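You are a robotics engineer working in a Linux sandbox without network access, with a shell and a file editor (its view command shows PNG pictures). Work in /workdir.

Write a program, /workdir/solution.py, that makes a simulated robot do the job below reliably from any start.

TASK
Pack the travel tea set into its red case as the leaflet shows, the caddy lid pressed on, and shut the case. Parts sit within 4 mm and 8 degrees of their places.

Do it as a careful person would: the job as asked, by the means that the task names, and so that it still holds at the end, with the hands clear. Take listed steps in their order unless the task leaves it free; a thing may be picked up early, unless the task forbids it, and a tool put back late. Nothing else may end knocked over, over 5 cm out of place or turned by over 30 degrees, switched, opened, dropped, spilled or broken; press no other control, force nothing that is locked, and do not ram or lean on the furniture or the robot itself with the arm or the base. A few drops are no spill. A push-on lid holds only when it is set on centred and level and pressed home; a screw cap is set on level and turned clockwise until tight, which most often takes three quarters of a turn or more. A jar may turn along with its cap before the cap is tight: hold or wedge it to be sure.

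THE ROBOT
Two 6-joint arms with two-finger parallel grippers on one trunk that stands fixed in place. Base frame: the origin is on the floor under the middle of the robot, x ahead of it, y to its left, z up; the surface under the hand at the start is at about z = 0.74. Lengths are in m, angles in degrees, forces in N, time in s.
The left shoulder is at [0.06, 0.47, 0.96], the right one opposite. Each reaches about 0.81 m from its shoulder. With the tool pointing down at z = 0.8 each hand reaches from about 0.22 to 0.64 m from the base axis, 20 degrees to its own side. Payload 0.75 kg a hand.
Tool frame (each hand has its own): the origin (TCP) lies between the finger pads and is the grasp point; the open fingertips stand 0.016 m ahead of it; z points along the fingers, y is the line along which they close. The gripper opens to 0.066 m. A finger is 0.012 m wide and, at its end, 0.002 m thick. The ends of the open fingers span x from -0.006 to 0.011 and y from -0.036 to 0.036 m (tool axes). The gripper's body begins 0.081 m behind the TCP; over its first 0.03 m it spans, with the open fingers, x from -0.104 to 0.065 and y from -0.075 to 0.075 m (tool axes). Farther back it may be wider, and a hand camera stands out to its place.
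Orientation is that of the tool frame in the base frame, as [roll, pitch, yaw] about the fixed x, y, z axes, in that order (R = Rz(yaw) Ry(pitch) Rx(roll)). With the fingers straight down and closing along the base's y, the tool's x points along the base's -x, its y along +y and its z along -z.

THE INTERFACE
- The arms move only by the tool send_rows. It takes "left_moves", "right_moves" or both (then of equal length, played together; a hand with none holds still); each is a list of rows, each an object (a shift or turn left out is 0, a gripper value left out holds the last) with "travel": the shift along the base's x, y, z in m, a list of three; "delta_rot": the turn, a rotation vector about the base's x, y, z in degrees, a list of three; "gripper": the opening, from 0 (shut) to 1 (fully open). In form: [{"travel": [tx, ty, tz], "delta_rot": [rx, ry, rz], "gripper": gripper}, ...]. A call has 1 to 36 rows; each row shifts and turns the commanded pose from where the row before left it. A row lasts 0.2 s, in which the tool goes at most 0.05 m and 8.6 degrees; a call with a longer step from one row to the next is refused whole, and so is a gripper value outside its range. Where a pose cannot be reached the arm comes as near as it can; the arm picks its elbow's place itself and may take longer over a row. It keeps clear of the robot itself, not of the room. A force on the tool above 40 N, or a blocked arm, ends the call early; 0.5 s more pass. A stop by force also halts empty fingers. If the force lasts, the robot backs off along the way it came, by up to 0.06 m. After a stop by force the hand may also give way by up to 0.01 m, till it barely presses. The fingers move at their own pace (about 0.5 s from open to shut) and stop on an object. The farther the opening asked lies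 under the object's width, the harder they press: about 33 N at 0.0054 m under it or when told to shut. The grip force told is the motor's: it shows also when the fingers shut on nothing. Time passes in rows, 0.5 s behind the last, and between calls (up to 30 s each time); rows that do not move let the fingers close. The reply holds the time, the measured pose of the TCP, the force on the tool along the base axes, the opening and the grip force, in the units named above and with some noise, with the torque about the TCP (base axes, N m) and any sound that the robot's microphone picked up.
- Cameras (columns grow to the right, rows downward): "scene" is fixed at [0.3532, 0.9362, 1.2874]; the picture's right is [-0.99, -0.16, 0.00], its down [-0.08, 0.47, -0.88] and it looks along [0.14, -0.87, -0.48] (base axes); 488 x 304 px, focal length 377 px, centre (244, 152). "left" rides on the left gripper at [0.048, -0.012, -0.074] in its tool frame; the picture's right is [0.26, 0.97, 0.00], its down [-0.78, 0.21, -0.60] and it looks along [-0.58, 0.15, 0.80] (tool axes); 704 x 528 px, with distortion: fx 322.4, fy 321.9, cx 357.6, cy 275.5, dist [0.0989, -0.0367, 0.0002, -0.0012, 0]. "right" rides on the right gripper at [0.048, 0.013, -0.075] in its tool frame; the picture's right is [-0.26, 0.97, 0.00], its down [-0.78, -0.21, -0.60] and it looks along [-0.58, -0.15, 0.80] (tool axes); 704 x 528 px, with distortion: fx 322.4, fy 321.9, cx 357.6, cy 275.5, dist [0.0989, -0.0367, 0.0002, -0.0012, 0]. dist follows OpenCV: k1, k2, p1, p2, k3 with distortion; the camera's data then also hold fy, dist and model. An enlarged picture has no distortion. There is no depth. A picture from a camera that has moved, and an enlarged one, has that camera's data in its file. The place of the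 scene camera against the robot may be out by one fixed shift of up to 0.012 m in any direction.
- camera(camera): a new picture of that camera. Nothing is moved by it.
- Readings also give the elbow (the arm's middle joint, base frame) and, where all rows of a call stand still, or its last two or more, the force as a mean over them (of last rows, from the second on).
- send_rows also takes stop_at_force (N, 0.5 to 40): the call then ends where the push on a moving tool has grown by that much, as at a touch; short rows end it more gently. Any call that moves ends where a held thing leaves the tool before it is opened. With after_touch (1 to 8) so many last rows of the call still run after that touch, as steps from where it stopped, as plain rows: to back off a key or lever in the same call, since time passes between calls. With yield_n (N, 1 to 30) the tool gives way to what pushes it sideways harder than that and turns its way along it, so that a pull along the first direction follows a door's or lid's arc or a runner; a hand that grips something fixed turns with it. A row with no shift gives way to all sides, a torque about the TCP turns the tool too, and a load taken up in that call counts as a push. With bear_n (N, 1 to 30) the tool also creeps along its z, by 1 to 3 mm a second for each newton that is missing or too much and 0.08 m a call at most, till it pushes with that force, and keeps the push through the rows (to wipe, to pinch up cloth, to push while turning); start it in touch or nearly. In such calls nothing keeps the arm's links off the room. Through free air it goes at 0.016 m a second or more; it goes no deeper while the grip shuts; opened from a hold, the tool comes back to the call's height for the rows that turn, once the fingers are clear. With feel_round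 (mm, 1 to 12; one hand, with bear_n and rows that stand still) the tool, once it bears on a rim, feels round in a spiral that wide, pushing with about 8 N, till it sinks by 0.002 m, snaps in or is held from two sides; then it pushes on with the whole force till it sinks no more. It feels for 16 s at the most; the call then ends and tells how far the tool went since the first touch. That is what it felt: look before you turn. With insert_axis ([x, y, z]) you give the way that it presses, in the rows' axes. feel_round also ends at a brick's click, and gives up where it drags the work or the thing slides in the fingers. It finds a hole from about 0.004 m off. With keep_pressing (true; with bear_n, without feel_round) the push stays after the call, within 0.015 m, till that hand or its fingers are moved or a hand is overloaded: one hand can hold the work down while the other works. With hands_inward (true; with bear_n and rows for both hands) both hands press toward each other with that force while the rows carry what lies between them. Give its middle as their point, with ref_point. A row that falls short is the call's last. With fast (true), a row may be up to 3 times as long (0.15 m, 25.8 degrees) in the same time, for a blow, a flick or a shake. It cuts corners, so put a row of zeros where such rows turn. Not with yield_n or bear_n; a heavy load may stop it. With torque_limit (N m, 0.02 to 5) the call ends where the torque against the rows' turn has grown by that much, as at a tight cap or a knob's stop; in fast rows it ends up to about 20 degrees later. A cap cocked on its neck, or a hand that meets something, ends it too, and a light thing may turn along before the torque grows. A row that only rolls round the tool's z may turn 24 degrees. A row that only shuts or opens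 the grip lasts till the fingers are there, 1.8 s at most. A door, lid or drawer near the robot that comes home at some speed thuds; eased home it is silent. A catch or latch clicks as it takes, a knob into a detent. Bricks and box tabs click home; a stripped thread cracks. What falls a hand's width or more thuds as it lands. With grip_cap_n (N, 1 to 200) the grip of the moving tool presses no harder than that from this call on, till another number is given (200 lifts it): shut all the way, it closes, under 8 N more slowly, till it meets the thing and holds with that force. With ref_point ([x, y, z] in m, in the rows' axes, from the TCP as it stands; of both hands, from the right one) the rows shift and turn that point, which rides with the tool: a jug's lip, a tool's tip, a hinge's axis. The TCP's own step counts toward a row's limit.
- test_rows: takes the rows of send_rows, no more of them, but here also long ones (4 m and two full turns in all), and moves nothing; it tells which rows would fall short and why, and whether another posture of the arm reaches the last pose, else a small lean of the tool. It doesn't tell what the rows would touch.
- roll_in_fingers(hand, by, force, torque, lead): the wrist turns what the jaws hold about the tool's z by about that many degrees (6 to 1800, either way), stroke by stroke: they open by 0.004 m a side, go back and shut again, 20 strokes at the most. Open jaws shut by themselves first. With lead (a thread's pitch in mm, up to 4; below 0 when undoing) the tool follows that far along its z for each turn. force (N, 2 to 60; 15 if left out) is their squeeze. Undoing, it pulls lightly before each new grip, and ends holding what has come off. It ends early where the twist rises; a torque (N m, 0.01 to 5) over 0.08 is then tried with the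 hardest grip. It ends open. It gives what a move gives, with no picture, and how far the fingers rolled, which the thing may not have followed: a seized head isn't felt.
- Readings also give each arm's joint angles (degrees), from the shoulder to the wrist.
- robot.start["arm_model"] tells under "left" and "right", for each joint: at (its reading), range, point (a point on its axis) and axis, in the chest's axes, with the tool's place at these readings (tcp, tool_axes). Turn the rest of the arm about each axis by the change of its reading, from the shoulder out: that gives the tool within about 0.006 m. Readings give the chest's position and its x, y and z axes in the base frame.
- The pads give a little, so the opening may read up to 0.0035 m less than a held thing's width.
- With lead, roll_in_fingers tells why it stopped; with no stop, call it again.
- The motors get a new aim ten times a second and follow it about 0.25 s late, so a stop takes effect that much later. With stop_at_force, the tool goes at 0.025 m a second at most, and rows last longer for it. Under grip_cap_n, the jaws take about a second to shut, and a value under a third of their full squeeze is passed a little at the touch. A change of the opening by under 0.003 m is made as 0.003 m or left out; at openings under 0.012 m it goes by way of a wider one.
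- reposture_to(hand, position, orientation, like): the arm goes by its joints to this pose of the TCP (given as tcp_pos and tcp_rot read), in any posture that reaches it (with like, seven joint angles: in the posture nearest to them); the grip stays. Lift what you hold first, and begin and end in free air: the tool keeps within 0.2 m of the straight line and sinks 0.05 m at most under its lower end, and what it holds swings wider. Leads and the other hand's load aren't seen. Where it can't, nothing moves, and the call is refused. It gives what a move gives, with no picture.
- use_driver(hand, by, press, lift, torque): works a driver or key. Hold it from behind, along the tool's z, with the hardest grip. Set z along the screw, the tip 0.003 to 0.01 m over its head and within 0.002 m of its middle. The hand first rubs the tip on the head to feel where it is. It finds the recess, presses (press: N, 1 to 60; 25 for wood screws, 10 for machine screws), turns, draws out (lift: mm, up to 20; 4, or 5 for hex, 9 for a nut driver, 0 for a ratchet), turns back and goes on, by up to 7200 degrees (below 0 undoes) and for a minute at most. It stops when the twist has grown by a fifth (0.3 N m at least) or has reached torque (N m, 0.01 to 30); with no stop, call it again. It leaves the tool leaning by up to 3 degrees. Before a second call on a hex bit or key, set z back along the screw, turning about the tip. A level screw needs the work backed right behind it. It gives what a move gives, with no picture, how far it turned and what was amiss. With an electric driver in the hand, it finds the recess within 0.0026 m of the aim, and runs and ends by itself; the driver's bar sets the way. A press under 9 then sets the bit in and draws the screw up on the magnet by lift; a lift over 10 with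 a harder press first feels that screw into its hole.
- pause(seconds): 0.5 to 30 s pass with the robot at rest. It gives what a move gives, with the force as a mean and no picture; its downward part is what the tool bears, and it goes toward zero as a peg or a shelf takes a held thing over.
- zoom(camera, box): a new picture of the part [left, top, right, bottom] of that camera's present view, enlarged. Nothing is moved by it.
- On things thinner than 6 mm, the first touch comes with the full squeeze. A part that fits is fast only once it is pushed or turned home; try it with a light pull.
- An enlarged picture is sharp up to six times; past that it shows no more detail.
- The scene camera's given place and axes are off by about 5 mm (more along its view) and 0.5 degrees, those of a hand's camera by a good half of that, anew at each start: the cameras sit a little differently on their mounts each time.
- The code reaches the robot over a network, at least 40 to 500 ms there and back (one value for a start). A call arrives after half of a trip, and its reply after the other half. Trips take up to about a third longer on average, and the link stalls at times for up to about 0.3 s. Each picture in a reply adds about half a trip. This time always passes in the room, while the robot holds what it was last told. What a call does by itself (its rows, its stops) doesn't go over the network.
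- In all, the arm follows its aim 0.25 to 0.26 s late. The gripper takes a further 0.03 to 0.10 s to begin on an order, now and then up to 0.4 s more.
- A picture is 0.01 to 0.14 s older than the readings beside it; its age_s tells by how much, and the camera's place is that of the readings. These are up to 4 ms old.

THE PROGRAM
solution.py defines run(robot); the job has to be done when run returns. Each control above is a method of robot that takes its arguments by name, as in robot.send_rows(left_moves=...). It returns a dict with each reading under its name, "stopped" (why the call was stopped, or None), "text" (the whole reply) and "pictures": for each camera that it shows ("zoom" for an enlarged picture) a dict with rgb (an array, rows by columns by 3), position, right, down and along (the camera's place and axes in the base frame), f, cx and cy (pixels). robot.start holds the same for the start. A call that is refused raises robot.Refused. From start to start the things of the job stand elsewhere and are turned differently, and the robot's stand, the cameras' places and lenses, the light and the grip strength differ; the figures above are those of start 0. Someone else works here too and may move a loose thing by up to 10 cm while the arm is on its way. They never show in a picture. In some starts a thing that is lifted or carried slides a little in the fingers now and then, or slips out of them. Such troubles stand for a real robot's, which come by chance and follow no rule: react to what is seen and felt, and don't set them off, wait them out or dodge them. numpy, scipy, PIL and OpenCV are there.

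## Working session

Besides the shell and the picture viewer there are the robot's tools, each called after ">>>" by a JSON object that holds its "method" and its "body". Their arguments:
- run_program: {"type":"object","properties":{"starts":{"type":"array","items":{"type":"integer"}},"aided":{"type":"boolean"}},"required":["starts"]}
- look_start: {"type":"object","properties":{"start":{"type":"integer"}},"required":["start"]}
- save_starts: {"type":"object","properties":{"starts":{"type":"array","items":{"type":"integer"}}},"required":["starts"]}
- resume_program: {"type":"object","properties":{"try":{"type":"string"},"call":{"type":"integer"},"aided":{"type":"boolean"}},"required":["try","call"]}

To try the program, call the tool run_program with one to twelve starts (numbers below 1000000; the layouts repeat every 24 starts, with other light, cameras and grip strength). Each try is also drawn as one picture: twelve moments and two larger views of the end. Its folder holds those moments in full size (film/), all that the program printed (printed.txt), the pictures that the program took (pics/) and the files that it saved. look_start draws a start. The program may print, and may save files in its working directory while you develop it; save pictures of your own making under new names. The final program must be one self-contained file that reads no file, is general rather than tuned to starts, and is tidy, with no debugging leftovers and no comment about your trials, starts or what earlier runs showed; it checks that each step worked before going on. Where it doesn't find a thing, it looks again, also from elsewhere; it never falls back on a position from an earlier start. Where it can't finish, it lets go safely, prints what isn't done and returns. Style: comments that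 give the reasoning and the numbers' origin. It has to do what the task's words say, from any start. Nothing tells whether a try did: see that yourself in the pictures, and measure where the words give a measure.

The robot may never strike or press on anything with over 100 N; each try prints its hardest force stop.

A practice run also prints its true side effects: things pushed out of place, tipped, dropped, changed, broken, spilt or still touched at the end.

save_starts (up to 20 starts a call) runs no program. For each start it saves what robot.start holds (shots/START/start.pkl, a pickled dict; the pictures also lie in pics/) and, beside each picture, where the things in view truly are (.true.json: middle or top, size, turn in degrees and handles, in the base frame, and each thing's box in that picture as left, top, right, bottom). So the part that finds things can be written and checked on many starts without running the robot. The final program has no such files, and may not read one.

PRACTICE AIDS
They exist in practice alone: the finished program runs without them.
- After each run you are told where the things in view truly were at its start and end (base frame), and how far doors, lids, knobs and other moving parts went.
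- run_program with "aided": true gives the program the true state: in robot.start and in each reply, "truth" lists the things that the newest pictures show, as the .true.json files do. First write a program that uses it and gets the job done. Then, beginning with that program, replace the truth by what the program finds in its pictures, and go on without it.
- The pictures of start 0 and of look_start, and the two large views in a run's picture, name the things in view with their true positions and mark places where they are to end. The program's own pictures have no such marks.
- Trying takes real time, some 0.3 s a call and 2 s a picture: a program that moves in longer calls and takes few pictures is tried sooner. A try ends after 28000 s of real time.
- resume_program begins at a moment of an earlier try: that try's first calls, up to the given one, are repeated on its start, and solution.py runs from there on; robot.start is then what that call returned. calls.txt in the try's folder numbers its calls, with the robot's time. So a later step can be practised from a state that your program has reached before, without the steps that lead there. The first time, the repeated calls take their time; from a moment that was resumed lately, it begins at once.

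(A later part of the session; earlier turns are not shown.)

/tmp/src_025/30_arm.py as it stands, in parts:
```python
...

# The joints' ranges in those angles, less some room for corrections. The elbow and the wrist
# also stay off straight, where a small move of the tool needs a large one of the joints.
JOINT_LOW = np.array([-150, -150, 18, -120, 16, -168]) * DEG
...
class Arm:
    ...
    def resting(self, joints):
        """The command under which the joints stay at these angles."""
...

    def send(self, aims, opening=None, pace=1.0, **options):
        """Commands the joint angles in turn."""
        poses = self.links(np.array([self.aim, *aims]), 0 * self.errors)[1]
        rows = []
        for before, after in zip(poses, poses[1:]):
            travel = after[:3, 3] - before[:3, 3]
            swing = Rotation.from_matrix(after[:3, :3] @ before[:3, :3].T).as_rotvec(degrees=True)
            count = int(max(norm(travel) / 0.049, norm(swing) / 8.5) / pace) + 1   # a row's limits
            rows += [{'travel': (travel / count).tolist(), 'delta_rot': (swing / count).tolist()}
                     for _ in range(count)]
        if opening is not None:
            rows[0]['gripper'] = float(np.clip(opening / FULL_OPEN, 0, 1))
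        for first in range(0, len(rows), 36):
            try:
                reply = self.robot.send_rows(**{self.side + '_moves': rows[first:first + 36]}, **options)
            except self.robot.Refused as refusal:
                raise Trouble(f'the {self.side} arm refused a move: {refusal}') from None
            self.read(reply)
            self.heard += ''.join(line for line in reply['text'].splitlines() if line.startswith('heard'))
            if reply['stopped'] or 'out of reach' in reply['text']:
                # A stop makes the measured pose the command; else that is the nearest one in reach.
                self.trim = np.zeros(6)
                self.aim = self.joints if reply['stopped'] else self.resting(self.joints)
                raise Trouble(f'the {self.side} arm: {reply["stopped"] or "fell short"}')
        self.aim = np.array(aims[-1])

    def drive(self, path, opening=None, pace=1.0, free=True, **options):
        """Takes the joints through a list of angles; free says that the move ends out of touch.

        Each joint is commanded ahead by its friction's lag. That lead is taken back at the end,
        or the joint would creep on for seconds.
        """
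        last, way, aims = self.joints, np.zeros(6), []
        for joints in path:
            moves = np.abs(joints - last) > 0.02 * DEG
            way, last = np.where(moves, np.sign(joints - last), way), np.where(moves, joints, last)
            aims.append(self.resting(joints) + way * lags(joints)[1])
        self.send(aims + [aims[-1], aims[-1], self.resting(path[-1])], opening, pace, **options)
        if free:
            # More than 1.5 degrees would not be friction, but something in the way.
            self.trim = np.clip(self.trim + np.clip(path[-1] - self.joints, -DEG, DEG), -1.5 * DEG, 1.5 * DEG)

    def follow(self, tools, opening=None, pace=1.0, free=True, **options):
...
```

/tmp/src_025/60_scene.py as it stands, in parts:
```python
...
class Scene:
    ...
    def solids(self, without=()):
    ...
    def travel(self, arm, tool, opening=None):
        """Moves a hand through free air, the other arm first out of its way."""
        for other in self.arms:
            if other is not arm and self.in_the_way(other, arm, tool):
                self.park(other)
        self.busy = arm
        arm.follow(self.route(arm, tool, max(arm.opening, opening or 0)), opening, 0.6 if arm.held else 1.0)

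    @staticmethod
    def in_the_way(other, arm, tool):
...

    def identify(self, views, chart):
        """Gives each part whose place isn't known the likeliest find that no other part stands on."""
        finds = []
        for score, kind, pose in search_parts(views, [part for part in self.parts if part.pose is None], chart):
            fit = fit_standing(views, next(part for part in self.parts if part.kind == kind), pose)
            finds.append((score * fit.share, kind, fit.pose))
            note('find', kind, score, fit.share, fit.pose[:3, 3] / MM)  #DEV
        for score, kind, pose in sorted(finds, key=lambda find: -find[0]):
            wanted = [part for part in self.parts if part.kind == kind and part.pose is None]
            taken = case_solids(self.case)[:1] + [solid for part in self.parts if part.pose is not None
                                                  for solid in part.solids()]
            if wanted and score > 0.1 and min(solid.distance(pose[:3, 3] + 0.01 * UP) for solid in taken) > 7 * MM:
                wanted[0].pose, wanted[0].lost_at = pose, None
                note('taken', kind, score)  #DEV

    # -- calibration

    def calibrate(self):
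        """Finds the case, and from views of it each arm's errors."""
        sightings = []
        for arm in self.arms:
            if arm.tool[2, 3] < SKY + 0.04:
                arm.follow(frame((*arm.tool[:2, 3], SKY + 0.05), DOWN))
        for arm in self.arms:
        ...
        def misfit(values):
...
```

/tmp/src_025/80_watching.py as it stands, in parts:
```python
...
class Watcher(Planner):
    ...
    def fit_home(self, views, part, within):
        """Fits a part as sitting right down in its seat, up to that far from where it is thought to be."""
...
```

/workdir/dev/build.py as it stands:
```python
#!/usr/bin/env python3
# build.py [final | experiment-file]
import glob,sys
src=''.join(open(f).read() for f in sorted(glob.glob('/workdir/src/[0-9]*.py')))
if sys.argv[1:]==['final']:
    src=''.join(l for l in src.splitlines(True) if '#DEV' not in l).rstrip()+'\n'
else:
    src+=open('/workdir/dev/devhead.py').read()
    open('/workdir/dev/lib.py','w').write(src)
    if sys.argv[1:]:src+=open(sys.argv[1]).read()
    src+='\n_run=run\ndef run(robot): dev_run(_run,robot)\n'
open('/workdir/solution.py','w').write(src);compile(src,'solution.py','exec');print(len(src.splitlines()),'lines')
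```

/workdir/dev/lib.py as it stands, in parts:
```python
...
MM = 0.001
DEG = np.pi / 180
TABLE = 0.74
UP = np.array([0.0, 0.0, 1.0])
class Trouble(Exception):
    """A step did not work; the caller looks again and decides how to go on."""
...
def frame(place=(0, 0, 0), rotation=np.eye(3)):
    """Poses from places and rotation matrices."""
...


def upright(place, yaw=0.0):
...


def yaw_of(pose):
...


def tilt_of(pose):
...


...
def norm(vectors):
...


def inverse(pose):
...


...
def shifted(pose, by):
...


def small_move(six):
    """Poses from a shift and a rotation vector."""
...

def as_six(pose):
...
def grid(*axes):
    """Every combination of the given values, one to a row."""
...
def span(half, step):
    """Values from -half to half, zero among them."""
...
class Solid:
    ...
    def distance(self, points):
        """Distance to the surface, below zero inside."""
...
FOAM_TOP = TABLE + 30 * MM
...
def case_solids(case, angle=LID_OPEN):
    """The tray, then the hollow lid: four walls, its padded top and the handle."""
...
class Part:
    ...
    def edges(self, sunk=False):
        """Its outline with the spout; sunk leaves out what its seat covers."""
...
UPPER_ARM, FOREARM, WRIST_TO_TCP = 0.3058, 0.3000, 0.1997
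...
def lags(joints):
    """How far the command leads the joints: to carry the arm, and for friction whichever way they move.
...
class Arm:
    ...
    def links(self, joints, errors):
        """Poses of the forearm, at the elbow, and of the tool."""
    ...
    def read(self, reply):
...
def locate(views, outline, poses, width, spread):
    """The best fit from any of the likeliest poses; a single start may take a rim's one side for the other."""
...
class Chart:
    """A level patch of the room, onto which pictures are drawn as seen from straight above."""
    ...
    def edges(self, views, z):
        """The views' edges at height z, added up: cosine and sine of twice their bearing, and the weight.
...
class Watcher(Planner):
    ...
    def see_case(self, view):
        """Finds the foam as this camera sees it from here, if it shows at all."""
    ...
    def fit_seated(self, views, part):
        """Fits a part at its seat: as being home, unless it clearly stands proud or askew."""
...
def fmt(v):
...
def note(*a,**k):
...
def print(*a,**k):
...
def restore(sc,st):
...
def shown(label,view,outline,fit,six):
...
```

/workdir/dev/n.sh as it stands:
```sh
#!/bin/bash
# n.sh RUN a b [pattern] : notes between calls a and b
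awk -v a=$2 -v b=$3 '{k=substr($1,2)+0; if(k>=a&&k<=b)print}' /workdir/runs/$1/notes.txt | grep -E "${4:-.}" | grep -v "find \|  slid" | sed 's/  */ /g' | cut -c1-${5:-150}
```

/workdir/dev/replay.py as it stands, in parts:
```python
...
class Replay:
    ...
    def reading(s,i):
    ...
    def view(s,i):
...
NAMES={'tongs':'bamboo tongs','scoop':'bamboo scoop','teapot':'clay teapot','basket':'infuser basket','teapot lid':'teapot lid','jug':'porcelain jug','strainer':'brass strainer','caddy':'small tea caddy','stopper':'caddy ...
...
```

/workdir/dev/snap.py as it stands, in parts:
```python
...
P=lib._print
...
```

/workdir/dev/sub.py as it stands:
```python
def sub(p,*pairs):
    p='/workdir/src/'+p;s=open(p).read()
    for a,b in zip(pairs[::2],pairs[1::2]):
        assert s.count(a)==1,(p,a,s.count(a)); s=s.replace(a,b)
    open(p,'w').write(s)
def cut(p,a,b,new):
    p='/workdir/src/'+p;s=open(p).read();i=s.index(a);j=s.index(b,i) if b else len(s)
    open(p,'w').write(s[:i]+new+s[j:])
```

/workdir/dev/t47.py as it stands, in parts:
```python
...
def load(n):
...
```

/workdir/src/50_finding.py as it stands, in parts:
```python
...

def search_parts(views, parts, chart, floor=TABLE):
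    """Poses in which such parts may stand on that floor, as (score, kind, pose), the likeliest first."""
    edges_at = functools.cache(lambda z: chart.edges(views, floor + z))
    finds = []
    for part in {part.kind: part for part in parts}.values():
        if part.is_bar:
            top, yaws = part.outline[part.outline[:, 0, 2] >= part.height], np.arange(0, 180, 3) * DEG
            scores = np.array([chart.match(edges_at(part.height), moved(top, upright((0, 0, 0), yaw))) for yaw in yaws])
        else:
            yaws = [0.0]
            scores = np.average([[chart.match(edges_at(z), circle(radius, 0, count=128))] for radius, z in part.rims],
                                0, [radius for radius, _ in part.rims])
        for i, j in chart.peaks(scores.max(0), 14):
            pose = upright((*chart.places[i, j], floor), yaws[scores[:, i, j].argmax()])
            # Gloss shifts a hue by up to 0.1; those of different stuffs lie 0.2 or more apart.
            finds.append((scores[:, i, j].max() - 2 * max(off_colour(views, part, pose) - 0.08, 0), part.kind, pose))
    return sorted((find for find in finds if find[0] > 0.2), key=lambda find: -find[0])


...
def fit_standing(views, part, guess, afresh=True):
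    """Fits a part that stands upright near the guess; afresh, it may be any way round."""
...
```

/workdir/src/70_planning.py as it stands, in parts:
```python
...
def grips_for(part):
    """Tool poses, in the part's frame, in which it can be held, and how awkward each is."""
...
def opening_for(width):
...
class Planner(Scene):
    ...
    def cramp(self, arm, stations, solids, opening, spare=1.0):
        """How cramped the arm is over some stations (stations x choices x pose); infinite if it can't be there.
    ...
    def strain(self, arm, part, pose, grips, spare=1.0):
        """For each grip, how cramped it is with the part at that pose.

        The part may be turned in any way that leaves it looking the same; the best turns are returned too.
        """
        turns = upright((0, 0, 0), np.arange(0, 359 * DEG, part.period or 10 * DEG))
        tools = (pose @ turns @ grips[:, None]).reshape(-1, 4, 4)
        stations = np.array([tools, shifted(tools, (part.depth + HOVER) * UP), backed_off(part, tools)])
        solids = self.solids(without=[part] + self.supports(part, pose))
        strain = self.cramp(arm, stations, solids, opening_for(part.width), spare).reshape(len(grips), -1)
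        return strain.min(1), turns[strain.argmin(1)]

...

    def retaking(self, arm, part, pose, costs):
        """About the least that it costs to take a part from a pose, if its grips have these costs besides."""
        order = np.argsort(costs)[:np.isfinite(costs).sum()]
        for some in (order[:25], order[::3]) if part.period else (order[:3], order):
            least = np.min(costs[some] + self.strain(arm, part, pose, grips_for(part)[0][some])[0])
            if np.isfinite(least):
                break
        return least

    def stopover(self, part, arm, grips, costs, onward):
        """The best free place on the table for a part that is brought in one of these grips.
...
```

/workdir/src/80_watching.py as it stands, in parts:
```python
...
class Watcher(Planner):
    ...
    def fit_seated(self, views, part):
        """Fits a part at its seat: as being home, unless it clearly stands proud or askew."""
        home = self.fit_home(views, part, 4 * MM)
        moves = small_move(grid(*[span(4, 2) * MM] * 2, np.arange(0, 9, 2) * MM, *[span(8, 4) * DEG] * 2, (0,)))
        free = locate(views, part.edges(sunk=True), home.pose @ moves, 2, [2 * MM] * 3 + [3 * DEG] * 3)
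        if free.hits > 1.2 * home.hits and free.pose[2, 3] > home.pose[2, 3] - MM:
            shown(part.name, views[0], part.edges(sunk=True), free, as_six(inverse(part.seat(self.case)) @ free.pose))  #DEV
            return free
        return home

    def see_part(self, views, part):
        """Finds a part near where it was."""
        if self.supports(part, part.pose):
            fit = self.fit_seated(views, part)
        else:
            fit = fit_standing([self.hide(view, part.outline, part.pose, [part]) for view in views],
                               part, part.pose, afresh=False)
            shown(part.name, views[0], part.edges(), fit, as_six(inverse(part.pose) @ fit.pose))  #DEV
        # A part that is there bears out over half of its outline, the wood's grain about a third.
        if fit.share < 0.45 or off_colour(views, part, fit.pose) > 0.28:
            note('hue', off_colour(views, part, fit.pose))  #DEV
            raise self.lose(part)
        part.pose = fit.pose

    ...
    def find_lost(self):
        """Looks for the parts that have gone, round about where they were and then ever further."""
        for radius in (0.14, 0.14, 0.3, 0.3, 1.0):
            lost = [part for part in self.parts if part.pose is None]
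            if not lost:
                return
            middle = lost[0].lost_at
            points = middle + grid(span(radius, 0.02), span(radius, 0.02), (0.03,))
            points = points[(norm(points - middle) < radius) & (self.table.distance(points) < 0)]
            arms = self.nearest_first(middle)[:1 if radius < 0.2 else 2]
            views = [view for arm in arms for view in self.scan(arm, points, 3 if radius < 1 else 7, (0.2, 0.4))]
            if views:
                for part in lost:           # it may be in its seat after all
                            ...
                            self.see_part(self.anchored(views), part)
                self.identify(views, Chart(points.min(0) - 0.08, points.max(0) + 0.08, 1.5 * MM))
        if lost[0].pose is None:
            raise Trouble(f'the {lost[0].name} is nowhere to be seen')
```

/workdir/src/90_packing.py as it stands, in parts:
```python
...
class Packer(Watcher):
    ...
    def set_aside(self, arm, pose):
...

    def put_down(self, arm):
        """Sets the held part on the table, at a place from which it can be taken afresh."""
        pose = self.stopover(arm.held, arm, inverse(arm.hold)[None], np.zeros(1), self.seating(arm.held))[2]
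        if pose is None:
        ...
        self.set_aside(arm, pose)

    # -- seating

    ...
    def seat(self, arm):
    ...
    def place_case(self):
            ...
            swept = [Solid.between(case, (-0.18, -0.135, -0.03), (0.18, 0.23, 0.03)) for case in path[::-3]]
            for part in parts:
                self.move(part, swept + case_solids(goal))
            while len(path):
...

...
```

View /workdir/dev/m.png

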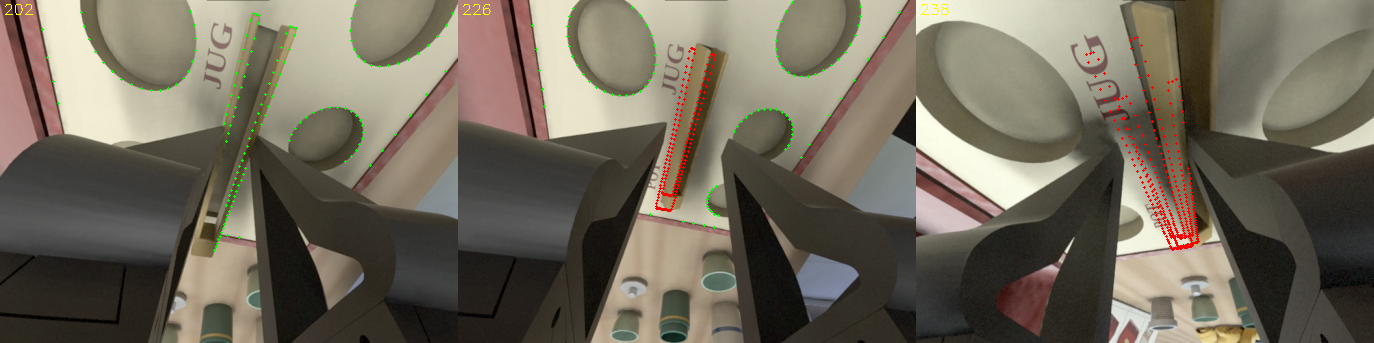

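```bash
cd /workdir/dev && cat > j.py <<'E'
# j.py RUN a b : commands and joints
from snap import *
R=Replay(sys.argv[1])
for i in range(int(sys.argv[2])-1,int(sys.argv[3])):
    n,k,o=R.log[i]
    if n=='send_rows':
        s='left' if 'left_moves' in k else 'right';a=R.arm[s];a.read(o)
        P(i+1,s[0],len(k[s+'_moves']),fmt(np.round(1000*np.sum([r['travel'] for r in k[s+'_moves']],0),1)),fmt(np.array(o[s+'_tcp_pos'])*1000),fmt((a.joints/DEG).round(1)),fmt(np.round(o[s+'_force'])),o[s+'_opening'])
E
python3 j.py 025_start15 186 225; grep -h "settle" ../runs/02[35]_*/notes.txt | awk -F'[][,]' '{n=sqrt($4*$4+$5*$5+$6*$6); if(n>6)print}' | head -20; grep -c settle ../runs/025*/notes.txt | tr '\n' ' '
```

```text
186 l 28 [-34.8,-147.7,8.2] [408.,-16.6,822.5] [-55.2,-15.7,19.6,2.4,84.8,-136.2] [9.,-12.,-2.] 0.0148
188 l 5 [4.7,0.1,-5.1] [412.7,-15.7,819.6] [-54.5,-17.5,23.7,1.3,80.8,-135.2] [4.,-5.,-2.] 0.0148
189 l 5 [-2.2,-2.8,4.4] [409.5,-16.8,821.] [-54.5,-18.7,25.9,0.5,79.3,-135.2] [17.,-24.,-3.] 0.0148
190 l 5 [-0.2,-0.2,0.] [410.7,-19.1,833.2] [-54.5,-19.4,24.9,0.4,80.2,-134.8] [-14.,18.,-0.] 0.0148
191 l 7 [-0.7,1.1,-6.2] [409.3,-17.1,819.9] [-54.5,-18.,24.7,0.3,80.3,-134.8] [-10.,15.,-1.] 0.0148
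192 l 1 [-1.,1.,-3.] [409.,-16.7,815.3] [-54.5,-17.7,25.1,0.3,79.8,-134.9] [13.,-20.,-1.] 0.0148
193 l 1 [-1.,1.,-3.] [406.5,-13.3,803.6] [-54.5,-17.8,27.3,0.4,78.2,-134.9] [20.,-26.,-4.] 0.0148
194 l 1 [0.1,-0.,-1.9] [406.7,-13.6,804.] [-54.5,-17.8,27.4,0.4,78.1,-134.9] [17.,-24.,-3.] 0.0148
195 l 1 [0.,0.2,-2.1] [406.7,-13.6,804.1] [-54.5,-17.9,27.6,0.3,77.9,-134.8] [7.,-9.,-3.] 0.0148
196 l 1 [0.,0.2,-2.2] [405.9,-12.5,799.4] [-54.5,-17.9,28.3,0.4,77.3,-134.9] [18.,-26.,-6.] 0.0148
197 l 1 [0.5,-0.5,-1.5] [406.,-12.6,798.9] [-54.5,-18.,28.6,0.4,77.,-134.9] [13.,-18.,-4.] 0.0148
198 l 1 [0.4,-0.4,-1.5] [406.4,-13.,799.8] [-54.5,-18.,28.5,0.4,77.,-134.9] [-4.,6.,-3.] 0.0148
199 l 1 [0.2,-0.1,-1.5] [406.7,-13.1,799.8] [-54.5,-18.,28.5,0.4,76.9,-134.9] [2.,-4.,-2.] 0.0148
200 l 1 [-0.,-0.1,-1.5] [406.8,-13.2,800.] [-54.5,-18.,28.6,0.4,76.8,-134.9] [-1.,1.,-1.] 0.0148
201 l 4 [1.6,-2.3,24.4] [409.5,-16.9,827.9] [-54.5,-19.6,26.3,0.4,79.5,-134.8] [-11.,15.,-2.] 0.0148
203 l 6 [-1.8,1.8,-8.4] [408.,-14.4,813.6] [-54.5,-18.5,26.8,0.5,78.9,-134.9] [-7.,10.,-3.] 0.0148
204 l 4 [0.6,-1.8,8.2] [409.1,-17.3,821.3] [-54.5,-19.3,27.,0.3,78.4,-134.9] [16.,-23.,-2.] 0.0148
205 l 5 [0.1,0.1,-0.] [410.1,-16.9,828.2] [-54.5,-19.7,26.4,0.7,79.3,-135.] [-10.,15.,-3.] 0.0148
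206 l 6 [-1.,-0.1,-2.3] [408.9,-17.3,823.7] [-54.6,-18.7,25.4,0.4,79.9,-135.2] [-10.,13.,-2.] 0.0148
207 l 1 [-1.,1.,-3.] [407.3,-15.1,812.7] [-54.6,-18.7,27.4,0.4,78.3,-135.2] [19.,-26.,-5.] 0.0148
208 l 1 [-0.7,1.,-3.] [406.5,-13.7,809.1] [-54.5,-19.2,29.2,0.4,76.9,-135.2] [19.,-26.,-5.] 0.0148
209 l 1 [-0.2,0.6,-3.] [405.8,-12.8,807.] [-54.5,-19.5,30.2,0.4,76.2,-135.2] [18.,-25.,-4.] 0.0148
210 l 1 [0.2,0.1,-3.] [405.6,-12.5,804.2] [-54.5,-19.5,30.6,0.4,75.8,-135.2] [18.,-24.,-4.] 0.0148
211 l 1 [0.3,-0.1,-2.2] [405.5,-12.4,804.1] [-54.5,-19.6,30.9,0.4,75.5,-135.1] [6.,-9.,-3.] 0.0148
212 l 1 [0.4,-0.1,-2.1] [405.8,-12.8,804.3] [-54.5,-19.6,30.9,0.4,75.4,-135.2] [-6.,9.,-3.] 0.0148
213 l 1 [0.2,0.2,-2.2] [406.2,-13.2,804.7] [-54.5,-19.6,30.8,0.4,75.3,-135.1] [-5.,6.,-1.] 0.0148
214 l 1 [-0.1,0.4,-2.4] [406.8,-14.2,801.9] [-54.5,-19.4,31.,0.4,74.6,-135.2] [12.,-17.,-2.] 0.0148
215 l 1 [-0.5,1.,-1.5] [406.3,-13.1,798.5] [-54.5,-19.4,31.6,0.4,74.1,-135.2] [12.,-18.,-2.] 0.0148
216 l 1 [-0.2,0.5,-1.5] [404.9,-11.5,793.1] [-54.5,-19.4,32.6,0.4,73.4,-134.9] [17.,-24.,-4.] 0.0148
217 l 1 [0.7,-0.5,-1.7] [404.8,-11.4,793.] [-54.5,-19.4,32.7,0.4,73.3,-134.9] [-1.,0.,-3.] 0.0148
218 l 1 [0.7,-0.6,-1.6] [405.8,-12.7,796.] [-54.5,-19.6,32.5,0.4,73.3,-134.9] [-9.,13.,-2.] 0.0148
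219 l 1 [0.8,-3.9,18.3] [407.,-14.5,805.3] [-54.5,-19.7,30.9,0.4,74.8,-134.9] [-4.,6.,-4.] 0.0148
220 l 2 [0.,0.,0.] [407.2,-14.7,805.8] [-54.6,-19.7,30.9,0.5,74.8,-134.9] [0.,-0.,-5.] 0.0288
221 l 6 [0.6,-1.3,26.9] [409.9,-18.7,839.5] [-54.6,-20.8,26.5,0.6,79.5,-135.] [14.,-19.,-1.] 0.0288
222 l 6 [-0.1,-0.,-0.1] [408.6,-18.3,840.5] [-54.6,-21.,26.7,0.3,79.7,-134.9] [-9.,12.,-2.] 0.0288
223 l 6 [0.4,0.8,-2.1] [410.4,-19.,840.7] [-54.6,-20.4,25.6,0.6,80.2,-134.9] [-11.,16.,-3.] 0.0288
224 l 6 [-0.,-0.5,2.2] [410.3,-19.5,848.6] [-54.6,-21.8,26.8,0.6,79.5,-134.9] [-14.,22.,0.] 0.0288
225 l 5 [-3.7,-7.8,9.6] [406.3,-28.,857.7] [-55.3,-17.7,16.9,0.3,86.4,-135.2] [-14.,21.,-2.] 0.0288
[386] settle 3 [2.06,2.72,5.2] 
[400] settle 3 [2.21,2.71,6.72] 
[416] settle 3 [2.58,2.55,7.92] 
[593] settle 3 [1.09,2.48,5.45] 
[191] settle 3 [2.86,-3.89,12.54] 
[206] settle 3 [3.04,-4.52,16.46] 
[224] settle 3 [3.7,-4.77,25.62] 
[587] settle 3 [3.52,3.11,6.23] 
[269] settle 3 [-1.89,3.38,-13.31] 
[483] settle 3 [4.15,-2.51,8.54] 
../runs/025_start11/notes.txt:3 ../runs/025_start13/notes.txt:1 ../runs/025_start15/notes.txt:10 ../runs/025_start16/notes.txt:0 ../runs/025_start17/notes.txt:6 ../runs/025_start18/notes.txt:5 ../runs/025_start19/notes.txt:3 ../runs/025_start2/notes.txt:5 ../runs/025_start20/notes.txt:1 ../runs/025_start21/notes.txt:0 ../runs/025_start22/notes.txt:2 ../runs/025_start23/notes.txt:1 
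```

```bash
cd /workdir/dev && cat > t72.py <<'E'
# the trim at each view, and what it is as a shift of the wrist
from snap import *
R=Replay(sys.argv[1]);side=sys.argv[2];arm=R.arm[side];z=0*arm.errors
W=lambda q:(arm.links(q,z)[1]@frame((0,0,-WRIST_TO_TCP)))[:3,3]
for c in [c for c in R.calls if R.log[c][1]['camera']==side and c in R.keep['snap'] and c<int(sys.argv[3])][::int(sys.argv[4])]:
    a=next(a for a in R.keep['snap'][c]['arms'] if a['side']==side);q=a['joints'];true=R.reading(c)[side+'_joint angles']
    P(c,fmt((q[:3]/DEG).round()),true[3],'trim',fmt((a['trim']/DEG).round(1)),'shift',fmt(((W(a['aim'])-W(q+lags(q)[0]))/MM).round(1)))
E
python3 t72.py 025_start15 left 245 2
```

```text
24 [-0.,-94.,123.] 134.1 trim [0.2,-1.1,0.4,-0.,0.6,0.4] shift [-3.9,0.5,2.2]
29 [-35.,-41.,28.] 39.9 trim [0.2,-0.5,0.6,-0.2,-0.2,0.2] shift [-0.6,2.,1.]
33 [-73.,-49.,45.] 55.7 trim [-0.,-0.,-0.7,-0.,0.7,0.8] shift [0.4,0.3,3.9]
37 [-51.,-89.,97.] 108.4 trim [0.1,-0.4,-0.3,-0.4,0.5,0.4] shift [0.1,1.,2.8]
41 [-18.,-39.,28.] 38.5 trim [-0.1,0.6,-1.5,-0.6,1.,-0.4] shift [1.3,-1.1,3.1]
45 [-70.,-66.,61.] 71.8 trim [0.4,-0.3,-0.5,-0.1,0.6,0.6] shift [2.8,2.3,5.3]
49 [-27.,-62.,53.] 64.0 trim [-0.3,-0.1,-0.7,0.4,0.4,-0.1] shift [-2.4,-1.7,3.8]
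53 [-2.,-80.,87.] 98.2 trim [-0.2,-0.6,0.2,0.3,0.4,-0.2] shift [-3.7,-1.8,2.3]
57 [-13.,-52.,37.] 48.8 trim [0.1,0.,-0.6,-0.2,-0.,0.1] shift [-1.,0.7,2.5]
61 [-65.,-76.,68.] 79.6 trim [-0.5,-0.4,0.1,0.1,0.3,-0.6] shift [-4.4,1.,2.1]
135 [-58.,-39.,24.] 34.6 trim [0.,-1.,1.,0.7,-1.,0.] shift [-1.,2.4,-9.4]
180 [-25.,-17.,32.] 43.0 trim [-0.2,0.9,0.4,1.1,-0.8,-0.7] shift [-2.4,-1.4,-19.1]
186 [-55.,-16.,20.] 31.1 trim [0.4,-1.1,1.5,0.,-1.5,0.3] shift [-1.2,8.1,-7.]
225 [-55.,-18.,17.] 28.1 trim [0.4,-1.5,1.5,-0.9,-1.5,0.4] shift [0.9,4.2,-18.6]
```

```bash
cd /workdir/dev && python3 - <<'E'
from sub import *
sub('30_arm.py','''                # A stop makes the measured pose the command; else that is the nearest one in reach.
                self.trim = np.zeros(6)
                self.aim = self.joints if reply['stopped'] else self.resting(self.joints)
''','''                # A stop makes the measured pose the command, and the arm has sagged some way since.
                self.trim = np.zeros(6)
                self.aim = self.joints + (0.5 if reply['stopped'] else 1) * lags(self.joints)[0]
''','''            # More than 1.5 degrees would not be friction, but something in the way.
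            self.trim = np.clip(self.trim + np.clip(path[-1] - self.joints, -DEG, DEG), -1.5 * DEG, 1.5 * DEG)
''','''            self.trim = np.clip(self.trim + np.clip(path[-1] - self.joints, -DEG, DEG), -MOST_TRIM, MOST_TRIM)

    def reckon(self):
        """Rows are relative, so the commanded pose is only reckoned. A trim that lasts shows the error in that."""
        self.aim, self.trim = self.aim - 0.3 * self.trim, 0.7 * self.trim
''','''
# The joints' ranges in those angles''','''MOST_TRIM = np.array([1.5, 1.7, 3, 1.5, 2, 1.5]) * DEG     # a greater lead would press with over 20 N on what is in the way

# The joints' ranges in those angles''')
sub('60_scene.py','''opening, 0.6 if arm.held else 1.0)
''','''opening, 0.6 if arm.held else 1.0)
        arm.reckon()
''')
E
python3 build.py; python3 j.py 025_start16 309 313; python3 tr.py 025_start16 298 330 strainer scoop; ./n.sh 022_start3 195 225 | tail -14; python3 j.py 022_start3 201 206; python3 - <<'E'
import pickle
st,L,K=pickle.load(open('/workdir/runs/025_start16/log.pkl','rb'));print(L[310][2]['text'][:200], [l for l in L[310][2]['text'].split('\n') if 'heard' in l])
E
grep -h "thud" ../runs/02*/notes.txt | wc -l; grep "thud" ../runs/02*/notes.txt | cut -c1-100;  python3 show.py 025_start16 2 0.8 318 320
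```

```text
2356 lines
310 l 24 [-128.4,515.7,40.7] [286.,473.9,919.4] [0.1,-94.4,123.5,1.1,64.5,0.7] [0.,1.,-1.] 0.0659
311 r 33 [69.8,381.1,92.6] [371.6,-140.5,873.9] [47.8,-54.5,81.3,-3.2,60.9,-2.3] [0.,-2.,-0.] 0.0477
312 r 1 [3.1,3.4,11.9] [372.8,-139.4,875.1] [47.8,-54.5,81.1,-3.1,60.8,-2.4] [2.,1.,-6.] 0.0477
313 r 8 [0.9,-0.,51.4] [376.2,-136.4,934.7] [47.9,-58.6,75.5,-3.3,69.3,-1.9] [4.,5.,0.] 0.0477
299 strainer [0.37, -0.438, 0.752] z[0.74, 0.764] yaw-7.0 tilt=0 | scoop [0.377, -0.161, 0.771] z[0.763, 0.779] yaw-92.0 tilt=0
309 strainer [0.369, -0.442, 0.773] z[0.76, 0.785] yaw-7.0 tilt=1
315 strainer [0.35, -0.164, 0.782] z[0.77, 0.794] yaw33.0 tilt=0 | scoop [0.384, -0.162, 0.773] z[0.758, 0.788] yaw-92.0 tilt=37
[195] opening 27.20 width 28.00 
[197] see held 52/100 [1.1,-0.1,-2.5,0.5,15.1,-0.3] 
[199] see held 51/76 [-7.9,0.,-14.1,0.,10.5,-0.1] 
[203] settle 3 [2.07,2.09,4.54] 
[205] STOPPED stopped in row 1 (right hand): the held thing left the tool; the commanded pose is now the measured one 
[205] PRINT Trouble: the right arm: stopped in row 1 (right hand): the held thing left the tool; the commanded pose is now the measured one 
[209] see case 295/295 [0.5,-0.3,0.,-0.,-0.,0.] 
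[215] taken scoop 0.44 
[215] ===== pack scoop'''' t 461.80 
[215] plan scoop right cost=0.26 direct=0.26 grip=[0.,15.,0.] via=None
[217] see scoop 111/129 [-0.2,0.1,0.8,-0.,-0.,0.] 
[217] see scoop 111/129 [-0.,0.,0.,-0.,-0.,-0.] 
[220] settle 2 [0.18,-0.62,-1.26] 
[225] low 8 2.3,2.2,13.3 0.2,-0.6,15.7 1.4,-0.6,15.8 4.4,-0.3,13.2 3.9,-0.5,6.9 3.0,0.0,1.8 1.5,0.1,-1.1 
201 r 4 [-2.5,-1.1,-5.9] [635.,-360.1,765.3] [4.,-32.2,87.,129.6,26.7,-128.4] [1.,1.,3.] 0.0262
202 r 4 [-2.4,-1.,-5.6] [634.7,-360.1,765.3] [3.9,-32.2,87.,128.8,26.9,-127.8] [0.,-0.,7.] 0.0262
203 r 4 [-2.2,-1.,-5.5] [634.5,-359.2,764.2] [4.1,-32.1,87.,129.8,26.7,-128.8] [-2.,1.,9.] 0.0256
204 r 1 [-1.,-1.,-4.] [634.8,-359.1,764.] [4.2,-32.,87.,130.3,26.8,-129.9] [-5.,-0.,16.] 0.0253
205 r 1 [-1.,-1.,-4.] [635.8,-360.5,762.9] [4.,-31.7,86.9,131.3,27.4,-132.] [2.,-1.,0.] 0.0182
206 r 1 [0.,0.,0.] [635.9,-360.7,763.] [4.,-31.7,87.,131.7,27.5,-132.3] [1.,-0.,0.] 0.0182
clock: 545.3
left_tcp_pos: [0.2859, 0.4739, 0.9195]
left_tcp_rot: [179.1, -3.7, 179.0]
left_force: [0.8, 0.7, -0.6]
left_torque: [-0.1, -0.14, 0.03]
left_opening: 0.0659
left_finger_force: 0.0
left_jo []
0
```

View /workdir/dev/m.png

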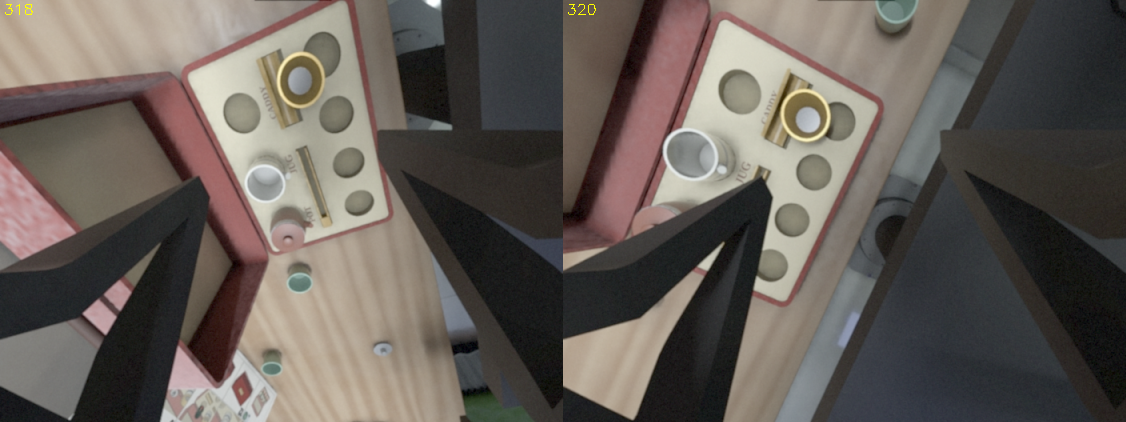

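```bash
cd /workdir/dev && python3 - <<'E'
from sub import *
s=open('/workdir/src/50_finding.py').read()
s+='''

def fit_askew(views, part, outline, guess):
    """Fits a part near the guess that may stand proud, slant or, if it is a bar, have rolled."""
    if part.is_bar:
        pivot, slants = frame(part.height / 2 * UP), (span(40, 10), span(4, 2), span(5, 2.5))
    else:
        pivot, slants = frame(part.rims[0][1] * UP), (span(30, 5), span(30, 5), np.zeros(1))
    moves = small_move(grid(*[span(4, 2) * MM] * 3, *[slant * DEG for slant in slants]))
    return locate(views, outline, guess @ pivot @ moves @ inverse(pivot), 2, [2 * MM] * 3 + [3 * DEG] * 3)
'''
open('/workdir/src/50_finding.py','w').write(s)
sub('50_finding.py',"def search_parts(views, parts, chart, floor=TABLE):","def search_parts(views, parts, chart, floor):")
cut('80_watching.py',"        home = self.fit_home(views, part, 4 * MM)\n","    def see_part",'''        home, outline = self.fit_home(views, part, 4 * MM), part.edges(sunk=True)
        if home.share < 0.8:
            guess = part.pose if tilt_of(part.pose) > 5 * DEG else shifted(home.pose, 4 * MM * UP)
            askew = fit_askew(views, part, outline, guess)
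            if askew.hits > 1.2 * home.hits and askew.share > home.share and askew.pose[2, 3] > home.pose[2, 3] - MM:
                shown(part.name, views[0], outline, askew, as_six(inverse(part.seat(self.case)) @ askew.pose))  #DEV
                return askew
        return home

''')
sub('80_watching.py',"        if self.supports(part, part.pose):\n","        if self.at_seat(part, part.pose):\n",
"                self.identify(views, Chart(points.min(0) - 0.08, points.max(0) + 0.08, 1.5 * MM))\n",
"""                # What has slipped from the fingers may also stand in a hole, on the foam or on the bars.
                self.identify(views, Chart(points.min(0) - 0.08, points.max(0) + 0.08, 1.5 * MM),
                              (TABLE, FOAM_TOP - 16 * MM, FOAM_TOP - 8 * MM, FOAM_TOP, FOAM_TOP + 9 * MM))
""")
cut('60_scene.py',"    def identify(","    # -- calibration",'''    def identify(self, views, chart, floors=(TABLE,)):
        """Gives each part whose place isn't known the likeliest find that nothing else takes up."""
        def is_free(part, pose):
            foot = pose[:3, 3]
            if case_solids(self.case)[0].distance(foot) < 7 * MM and foot[2] < TABLE + 7 * MM:
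                return False
            return all(solid.distance(foot + 0.7 * part.height * pose[:3, 2]) > 4 * MM
                       for other in self.parts if other.pose is not None for solid in other.solids())

        kinds = {part.kind: part for part in self.parts if part.pose is None}
        guesses = [guess for floor in floors for guess in search_parts(views, kinds.values(), chart, floor)
                   if is_free(*guess[1:])]
        finds = []
        for score, part, pose in sorted(guesses, key=lambda guess: -guess[0]):
            fit = fit_standing(views, part, pose)
            if len(floors) > 1 and len(finds) < 5 and fit.share < 0.6:
                askew = fit_askew(views[:3], part, part.edges(), fit.pose)
                fit = askew if askew.share > max(1.3 * fit.share, 0.5) else fit
            finds.append((score * fit.share, part.kind, fit.pose))
            note('find', part.kind, score, fit.share, fit.pose[:3, 3] / MM, tilt_of(fit.pose) / DEG)  #DEV
        for score, kind, pose in sorted(finds, key=lambda find: -find[0]):
            wanted = [part for part in self.parts if part.kind == kind and part.pose is None]
            if wanted and score > 0.1 and is_free(wanted[0], pose):
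                wanted[0].pose, wanted[0].lost_at = pose, None
                note('taken', kind, score)  #DEV

''')
sub('50_finding.py','''as (score, kind, pose), the likeliest first."""''','''as (score, part, pose)."""''',
"    for part in {part.kind: part for part in parts}.values():\n","    for part in parts:\n",
"- 0.08, 0), part.kind, pose))","- 0.08, 0), part, pose))",
"    return sorted((find for find in finds if find[0] > 0.2), key=lambda find: -find[0])","    return [find for find in finds if find[0] > 0.2]")
cut('70_planning.py',"        solids = self.solids(without=[part] + self.supports(part, pose))\n","    def retaking",'''        supports = self.supports(part, pose)
        strain = self.cramp(arm, stations, self.solids([part] + supports), opening_for(part.width), spare)
        if supports:                        # they only leave room for fingers that don't lean
            strain[np.abs(tools[:, 2, 1]) > np.sin(10 * DEG)] = np.inf
        strain = strain.reshape(len(grips), -1)
        return strain.min(1), turns[strain.argmin(1)]

    def at_seat(self, part, pose):
        return norm((pose - part.seat(self.case))[:2, 3]) < 0.02

    def supports(self, part, pose):
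        """What a part at that pose stands in or on, other than the table."""
        if part.below is not None and self.at_seat(part, pose):
            return [part.below] + self.supports(part.below, pose)
        return ['tray'] * int(pose[2, 3] > TABLE + 9 * MM)

    def grips_at(self, part, pose, usable=slice(None)):
        """For each arm and each of the part's grips, what it costs at that pose."""
        grips, awkward = grips_for(part)
        costs = np.full((2, len(grips)), np.inf)
        costs[:, usable] = [self.strain(arm, part, pose, grips[usable])[0] for arm in self.arms]
        return costs + awkward

    def seating(self, part):
        """The same at the part's seat. Past 45 degrees of tilt the camera sees that edge on."""
        grips = grips_for(part)[0]
        grazing = grips[:, 2, 0] < -np.sin(47 * DEG)
        return (self.grips_at(part, part.seat(self.case), np.abs(grips[:, 2, 1]) < 0.01)
                + grazing * (3 if part.play < MM else 0.5))

''')
cut('90_packing.py',"        pose = self.stopover(arm.held, arm, inverse","    # -- seating",'''        seating = self.seating(arm.held)
        for onward in (seating, np.zeros(seating.shape)):       # in a grip that will seat it, or else in any
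            pose = self.stopover(arm.held, arm, inverse(arm.hold)[None], np.zeros(1), onward)[2]
            if pose is not None:
                return self.set_aside(arm, pose)
        raise Trouble(f'there is no place to put the {arm.held.name} down')

''')
E
grep -n "supports" ../src/*.py | cut -c1-150; python3 build.py
cat > t73.py <<'E'
# table parts' fitted foot heights, the case's fitted height
from snap import *
Z=[];C=[]
for f in sorted(glob.glob('/workdir/runs/02[35]_start*')):
    K=pickle.load(open(f+'/log.pkl','rb'))[2]
    for c,S in K['snap'].items():
        if S['case'] is None:continue
        C.append(S['case'][2,3]);held=[a['held'] for a in S['arms']]
        Z+=[p['pose'][2,3] for i,p in enumerate(S['parts']) if p['pose'] is not None and i not in held and case_solids(S['case'])[0].distance(np.r_[p['pose'][:2,3],.75])>0]
P(np.percentile(Z,[0,1,50,99,100]),np.percentile(C,[0,1,50,99,100]))
E
python3 t73.py
```

```text
../src/70_planning.py:94:        supports = self.supports(part, pose)
../src/70_planning.py:95:        strain = self.cramp(arm, stations, self.solids([part] + supports), opening_for(part.width), spare)
../src/70_planning.py:96:        if supports:                        # they only leave room for fingers that don't lean
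../src/70_planning.py:104:    def supports(self, part, pose):
../src/70_planning.py:107:            return [part.below] + self.supports(part.below, pose)
../src/80_watching.py:109:            self.hide(view, outline, home, [part] + self.supports(part, home))
../src/90_packing.py:36:        arm.settle(shifted(arm.tool, (HOVER + part.depth * bool(self.supports(part, part.pose))) * UP), 6 * MM)
2389 lines
[0.73676931 0.73753163 0.73984532 0.74183938 0.74203004] [0.76882144 0.76885145 0.77       0.77048288 0.77121625]
```

```bash
cd /workdir/dev && python3 - <<'E'
from sub import *
cut('60_scene.py',"        def is_free(part, pose):","        kinds = ",'''        def is_free(pose):
            taken = case_solids(self.case)[:int(pose[2, 3] < TABLE + 9 * MM)] + [
                solid for part in self.parts if part.pose is not None for solid in part.solids()]
            return all(solid.distance(pose[:3, 3] + 0.01 * UP) > 7 * MM for solid in taken)

''')
sub('60_scene.py',"is_free(*guess[1:])","is_free(guess[2])","is_free(wanted[0], pose)","is_free(pose)")
E
python3 build.py; cat > t74.py <<'E'
# fit_seated again on stored views: where it says askew, or the truth does
from snap import *
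import time
n=0;t0=time.time();m=0
for f in [f for r in sys.argv[1:] for f in sorted(glob.glob(f'/workdir/runs/{r}*'))]:
    R=Replay(f);sc=R.scene;sc.__class__=Packer;done=set()
    for c,label,pts,pose,hits,share in R.keep['fits']:
        if label in('held','case') or (c,label) in done:continue
        done.add((c,label));restore(sc,R.keep['snap'][c]);part=next(p for p in sc.parts if p.name==label)
        if any(a.held for a in sc.arms) or not sc.at_seat(part,pose):continue
        T=[t for t in R.log[c][2].get('truth',[]) if t['name']==NAMES[part.kind] and norm(np.array(t['centre'][:2])-pose[:2,3])<.03]
        if not T:continue
        n+=1
        if share>0.85 and T[0]['tilt']<4:continue
        v=R.view(c);m+=1
        with contextlib.suppress(Trouble):sc.see_case(v)
        part.pose=upright(part.seat(sc.case)[:3,3],yaw_of(pose));fit=sc.fit_seated([v],part);part.pose=fit.pose
        if tilt_of(fit.pose)>.5*DEG or T[0]['tilt']>3:P(f[14:],c+1,label,'was %.2f now %.2f'%(share,fit.share),'tilt %.0f'%(tilt_of(fit.pose)/DEG),'misfit %.1f'%sc.misfit(part),'true tilt',T[0]['tilt'],T[0]['centre'][2])
P(n,m,time.time()-t0)
E
python3 t74.py 023 > /tmp/a.txt & python3 t74.py 025; wait; cat /tmp/a.txt
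```

```text
2387 lines
025_start11 509 stopper was 0.39 now 0.87 tilt 2 misfit 0.7 true tilt 3 0.82
025_start15 226 tongs was 0.51 now 0.62 tilt 40 misfit 5.1 true tilt 27 0.777
025_start15 229 tongs was 0.56 now 0.74 tilt 40 misfit 5.0 true tilt 27 0.777
025_start15 238 tongs was 0.35 now 0.68 tilt 41 misfit 5.1 true tilt 27 0.777
025_start15 247 tongs was 0.37 now 0.50 tilt 0 misfit 0.6 true tilt 25 0.777
025_start15 253 tongs was 0.39 now 0.49 tilt 32 misfit 4.0 true tilt 25 0.777
025_start15 259 tongs was 0.38 now 0.64 tilt 28 misfit 3.6 true tilt 25 0.777
025_start15 272 tongs was 0.37 now 0.54 tilt 0 misfit 1.1 true tilt 25 0.777
025_start15 285 tongs was 0.37 now 0.00 tilt 0 misfit 1.4 true tilt 25 0.777
025_start15 314 tongs was 0.38 now 0.90 tilt 23 misfit 2.9 true tilt 25 0.777
025_start15 324 tongs was 0.61 now 0.78 tilt 23 misfit 3.0 true tilt 25 0.777
025_start15 823 caddy was 0.19 now 0.26 tilt 14 misfit 2.0 true tilt 44 0.792
025_start15 830 caddy was 0.24 now 0.38 tilt 0 misfit 1.9 true tilt 44 0.792
025_start15 836 caddy was 0.22 now 0.32 tilt 0 misfit 1.9 true tilt 44 0.792
025_start15 842 caddy was 0.19 now 0.38 tilt 0 misfit 2.2 true tilt 44 0.792
025_start15 856 caddy was 0.17 now 0.33 tilt 13 misfit 5.3 true tilt 44 0.792
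025_start15 869 caddy was 0.16 now 0.49 tilt 16 misfit 3.5 true tilt 44 0.792
025_start15 903 caddy was 0.22 now 0.37 tilt 0 misfit 1.3 true tilt 44 0.792
025_start15 909 caddy was 0.23 now 0.33 tilt 8 misfit 2.5 true tilt 44 0.792
025_start15 915 caddy was 0.19 now 0.43 tilt 37 misfit 4.7 true tilt 44 0.792
025_start15 929 caddy was 0.18 now 0.29 tilt 28 misfit 4.8 true tilt 44 0.792
025_start15 941 caddy was 0.20 now 0.51 tilt 29 misfit 3.6 true tilt 44 0.792
025_start15 977 caddy was 0.24 now 0.32 tilt 27 misfit 3.8 true tilt 44 0.792
025_start15 983 caddy was 0.24 now 0.39 tilt 9 misfit 2.6 true tilt 44 0.792
025_start15 989 caddy was 0.17 now 0.48 tilt 15 misfit 4.0 true tilt 44 0.792
025_start15 1003 caddy was 0.23 now 0.33 tilt 21 misfit 6.5 true tilt 44 0.792
025_start15 1016 caddy was 0.23 now 0.47 tilt 30 misfit 6.0 true tilt 44 0.792
025_start15 1050 caddy was 0.21 now 0.37 tilt 0 misfit 0.8 true tilt 44 0.792
025_start15 1056 caddy was 0.23 now 0.41 tilt 0 misfit 1.4 true tilt 44 0.792
025_start15 1062 caddy was 0.18 now 0.32 tilt 31 misfit 6.7 true tilt 44 0.792
025_start15 1076 caddy was 0.17 now 0.31 tilt 0 misfit 2.3 true tilt 44 0.792
025_start15 1089 caddy was 0.19 now 0.29 tilt 40 misfit 5.0 true tilt 44 0.792
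025_start15 1124 caddy was 0.21 now 0.37 tilt 0 misfit 1.9 true tilt 44 0.792
025_start15 1130 caddy was 0.18 now 0.30 tilt 0 misfit 1.5 true tilt 44 0.792
025_start15 1136 caddy was 0.15 now 0.38 tilt 9 misfit 2.6 true tilt 44 0.792
025_start15 1150 caddy was 0.18 now 0.36 tilt 26 misfit 5.8 true tilt 44 0.792
025_start16 110 tongs was 0.74 now 0.93 tilt 2 misfit 0.7 true tilt 0 0.771
025_start17 860 stopper was 0.48 now 0.77 tilt 2 misfit 0.8 true tilt 2 0.821
025_start18 145 scoop was 0.50 now 0.80 tilt 8 misfit 1.6 true tilt 5 0.774
025_start18 147 scoop was 0.53 now 0.69 tilt 3 misfit 1.5 true tilt 5 0.774
025_start18 156 scoop was 0.59 now 0.93 tilt 5 misfit 1.1 true tilt 5 0.774
025_start18 182 scoop was 0.59 now 0.84 tilt 8 misfit 1.6 true tilt 5 0.774
025_start18 184 scoop was 0.56 now 0.59 tilt 0 misfit 0.9 true tilt 5 0.774
025_start18 193 scoop was 0.55 now 0.98 tilt 7 misfit 1.0 true tilt 5 0.774
025_start18 369 teapot lid was 0.50 now 0.66 tilt 1 misfit 0.2 true tilt 0 0.826
025_start18 610 stopper was 0.32 now 0.67 tilt 11 misfit 1.4 true tilt 2 0.821
025_start18 910 tongs was 0.57 now 0.72 tilt 1 misfit 2.0 true tilt 3 0.775
025_start18 918 tongs was 0.60 now 0.70 tilt 11 misfit 1.8 true tilt 3 0.775
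025_start19 278 teapot lid was 0.64 now 0.78 tilt 1 misfit 0.3 true tilt 0 0.826
025_start19 488 stopper was 0.50 now 0.76 tilt 1 misfit 0.8 true tilt 1 0.82
025_start2 507 stopper was 0.37 now 0.84 tilt 1 misfit 0.9 true tilt 1 0.82
025_start20 115 tongs was 0.59 now 0.78 tilt 3 misfit 2.1 true tilt 0 0.771
025_start20 373 caddy was 0.47 now 0.58 tilt 2 misfit 0.7 true tilt 0 0.784
025_start22 528 stopper was 0.35 now 0.87 tilt 1 misfit 0.9 true tilt 1 0.821
025_start23 113 tongs was 0.64 now 0.85 tilt 2 misfit 0.9 true tilt 0 0.771
025_start23 563 stopper was 0.34 now 0.69 tilt 10 misfit 1.2 true tilt 1 0.82
025_start23 788 cup 4 was 0.82 now 0.40 tilt 34 misfit 4.2 true tilt 0 0.772
314 197 70.8693835735321
023_start0 469 stopper was 0.84 now 1.00 tilt 5 misfit 0.6 true tilt 4 0.819
023_start10 532 stopper was 0.61 now 0.81 tilt 1 misfit 1.0 true tilt 1 0.821
023_start10 769 stopper was 0.00 now 1.00 tilt 21 misfit 2.6 true tilt 0 0.817
023_start12 180 scoop was 0.55 now 0.80 tilt 17 misfit 2.1 true tilt 5 0.774
023_start12 182 scoop was 0.59 now 0.80 tilt 10 misfit 1.2 true tilt 5 0.774
023_start12 190 scoop was 0.61 now 0.82 tilt 9 misfit 1.5 true tilt 5 0.774
023_start12 545 stopper was 0.74 now 1.00 tilt 1 misfit 0.7 true tilt 0 0.821
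023_start5 532 stopper was 0.77 now 1.00 tilt 1 misfit 0.7 true tilt 1 0.821
023_start5 832 stopper was 0.15 now 0.67 tilt 33 misfit 4.1 true tilt 0 0.817
023_start6 109 tongs was 0.59 now 0.83 tilt 4 misfit 1.5 true tilt 3 0.775
023_start6 111 tongs was 0.60 now 0.82 tilt 16 misfit 2.0 true tilt 3 0.775
023_start6 142 tongs was 0.61 now 0.88 tilt 2 misfit 1.5 true tilt 3 0.775
023_start6 266 scoop was 0.55 now 0.88 tilt 5 misfit 1.0 true tilt 5 0.774
023_start6 268 scoop was 0.57 now 0.91 tilt 9 misfit 1.5 true tilt 5 0.774
023_start6 276 scoop was 0.58 now 0.97 tilt 5 misfit 1.1 true tilt 5 0.774
023_start6 512 teapot lid was 0.59 now 0.70 tilt 1 misfit 0.3 true tilt 0 0.826
023_start6 678 stopper was 0.81 now 1.00 tilt 2 misfit 0.6 true tilt 1 0.821
023_start6 714 stopper was 0.61 now 0.66 tilt 1 misfit 0.6 true tilt 0 0.817
023_start6 917 stopper was 0.00 now 0.47 tilt 34 misfit 4.2 true tilt 0 0.817
023_start6 927 stopper was 0.00 now 1.00 tilt 32 misfit 4.0 true tilt 0 0.817
023_start8 624 stopper was 0.55 now 0.75 tilt 1 misfit 0.6 true tilt 1 0.82
023_start8 859 stopper was 0.25 now 0.50 tilt 27 misfit 3.4 true tilt 0 0.817
023_start8 869 stopper was 0.00 now 1.00 tilt 25 misfit 3.5 true tilt 0 0.817
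150 101 34.29528832435608
```

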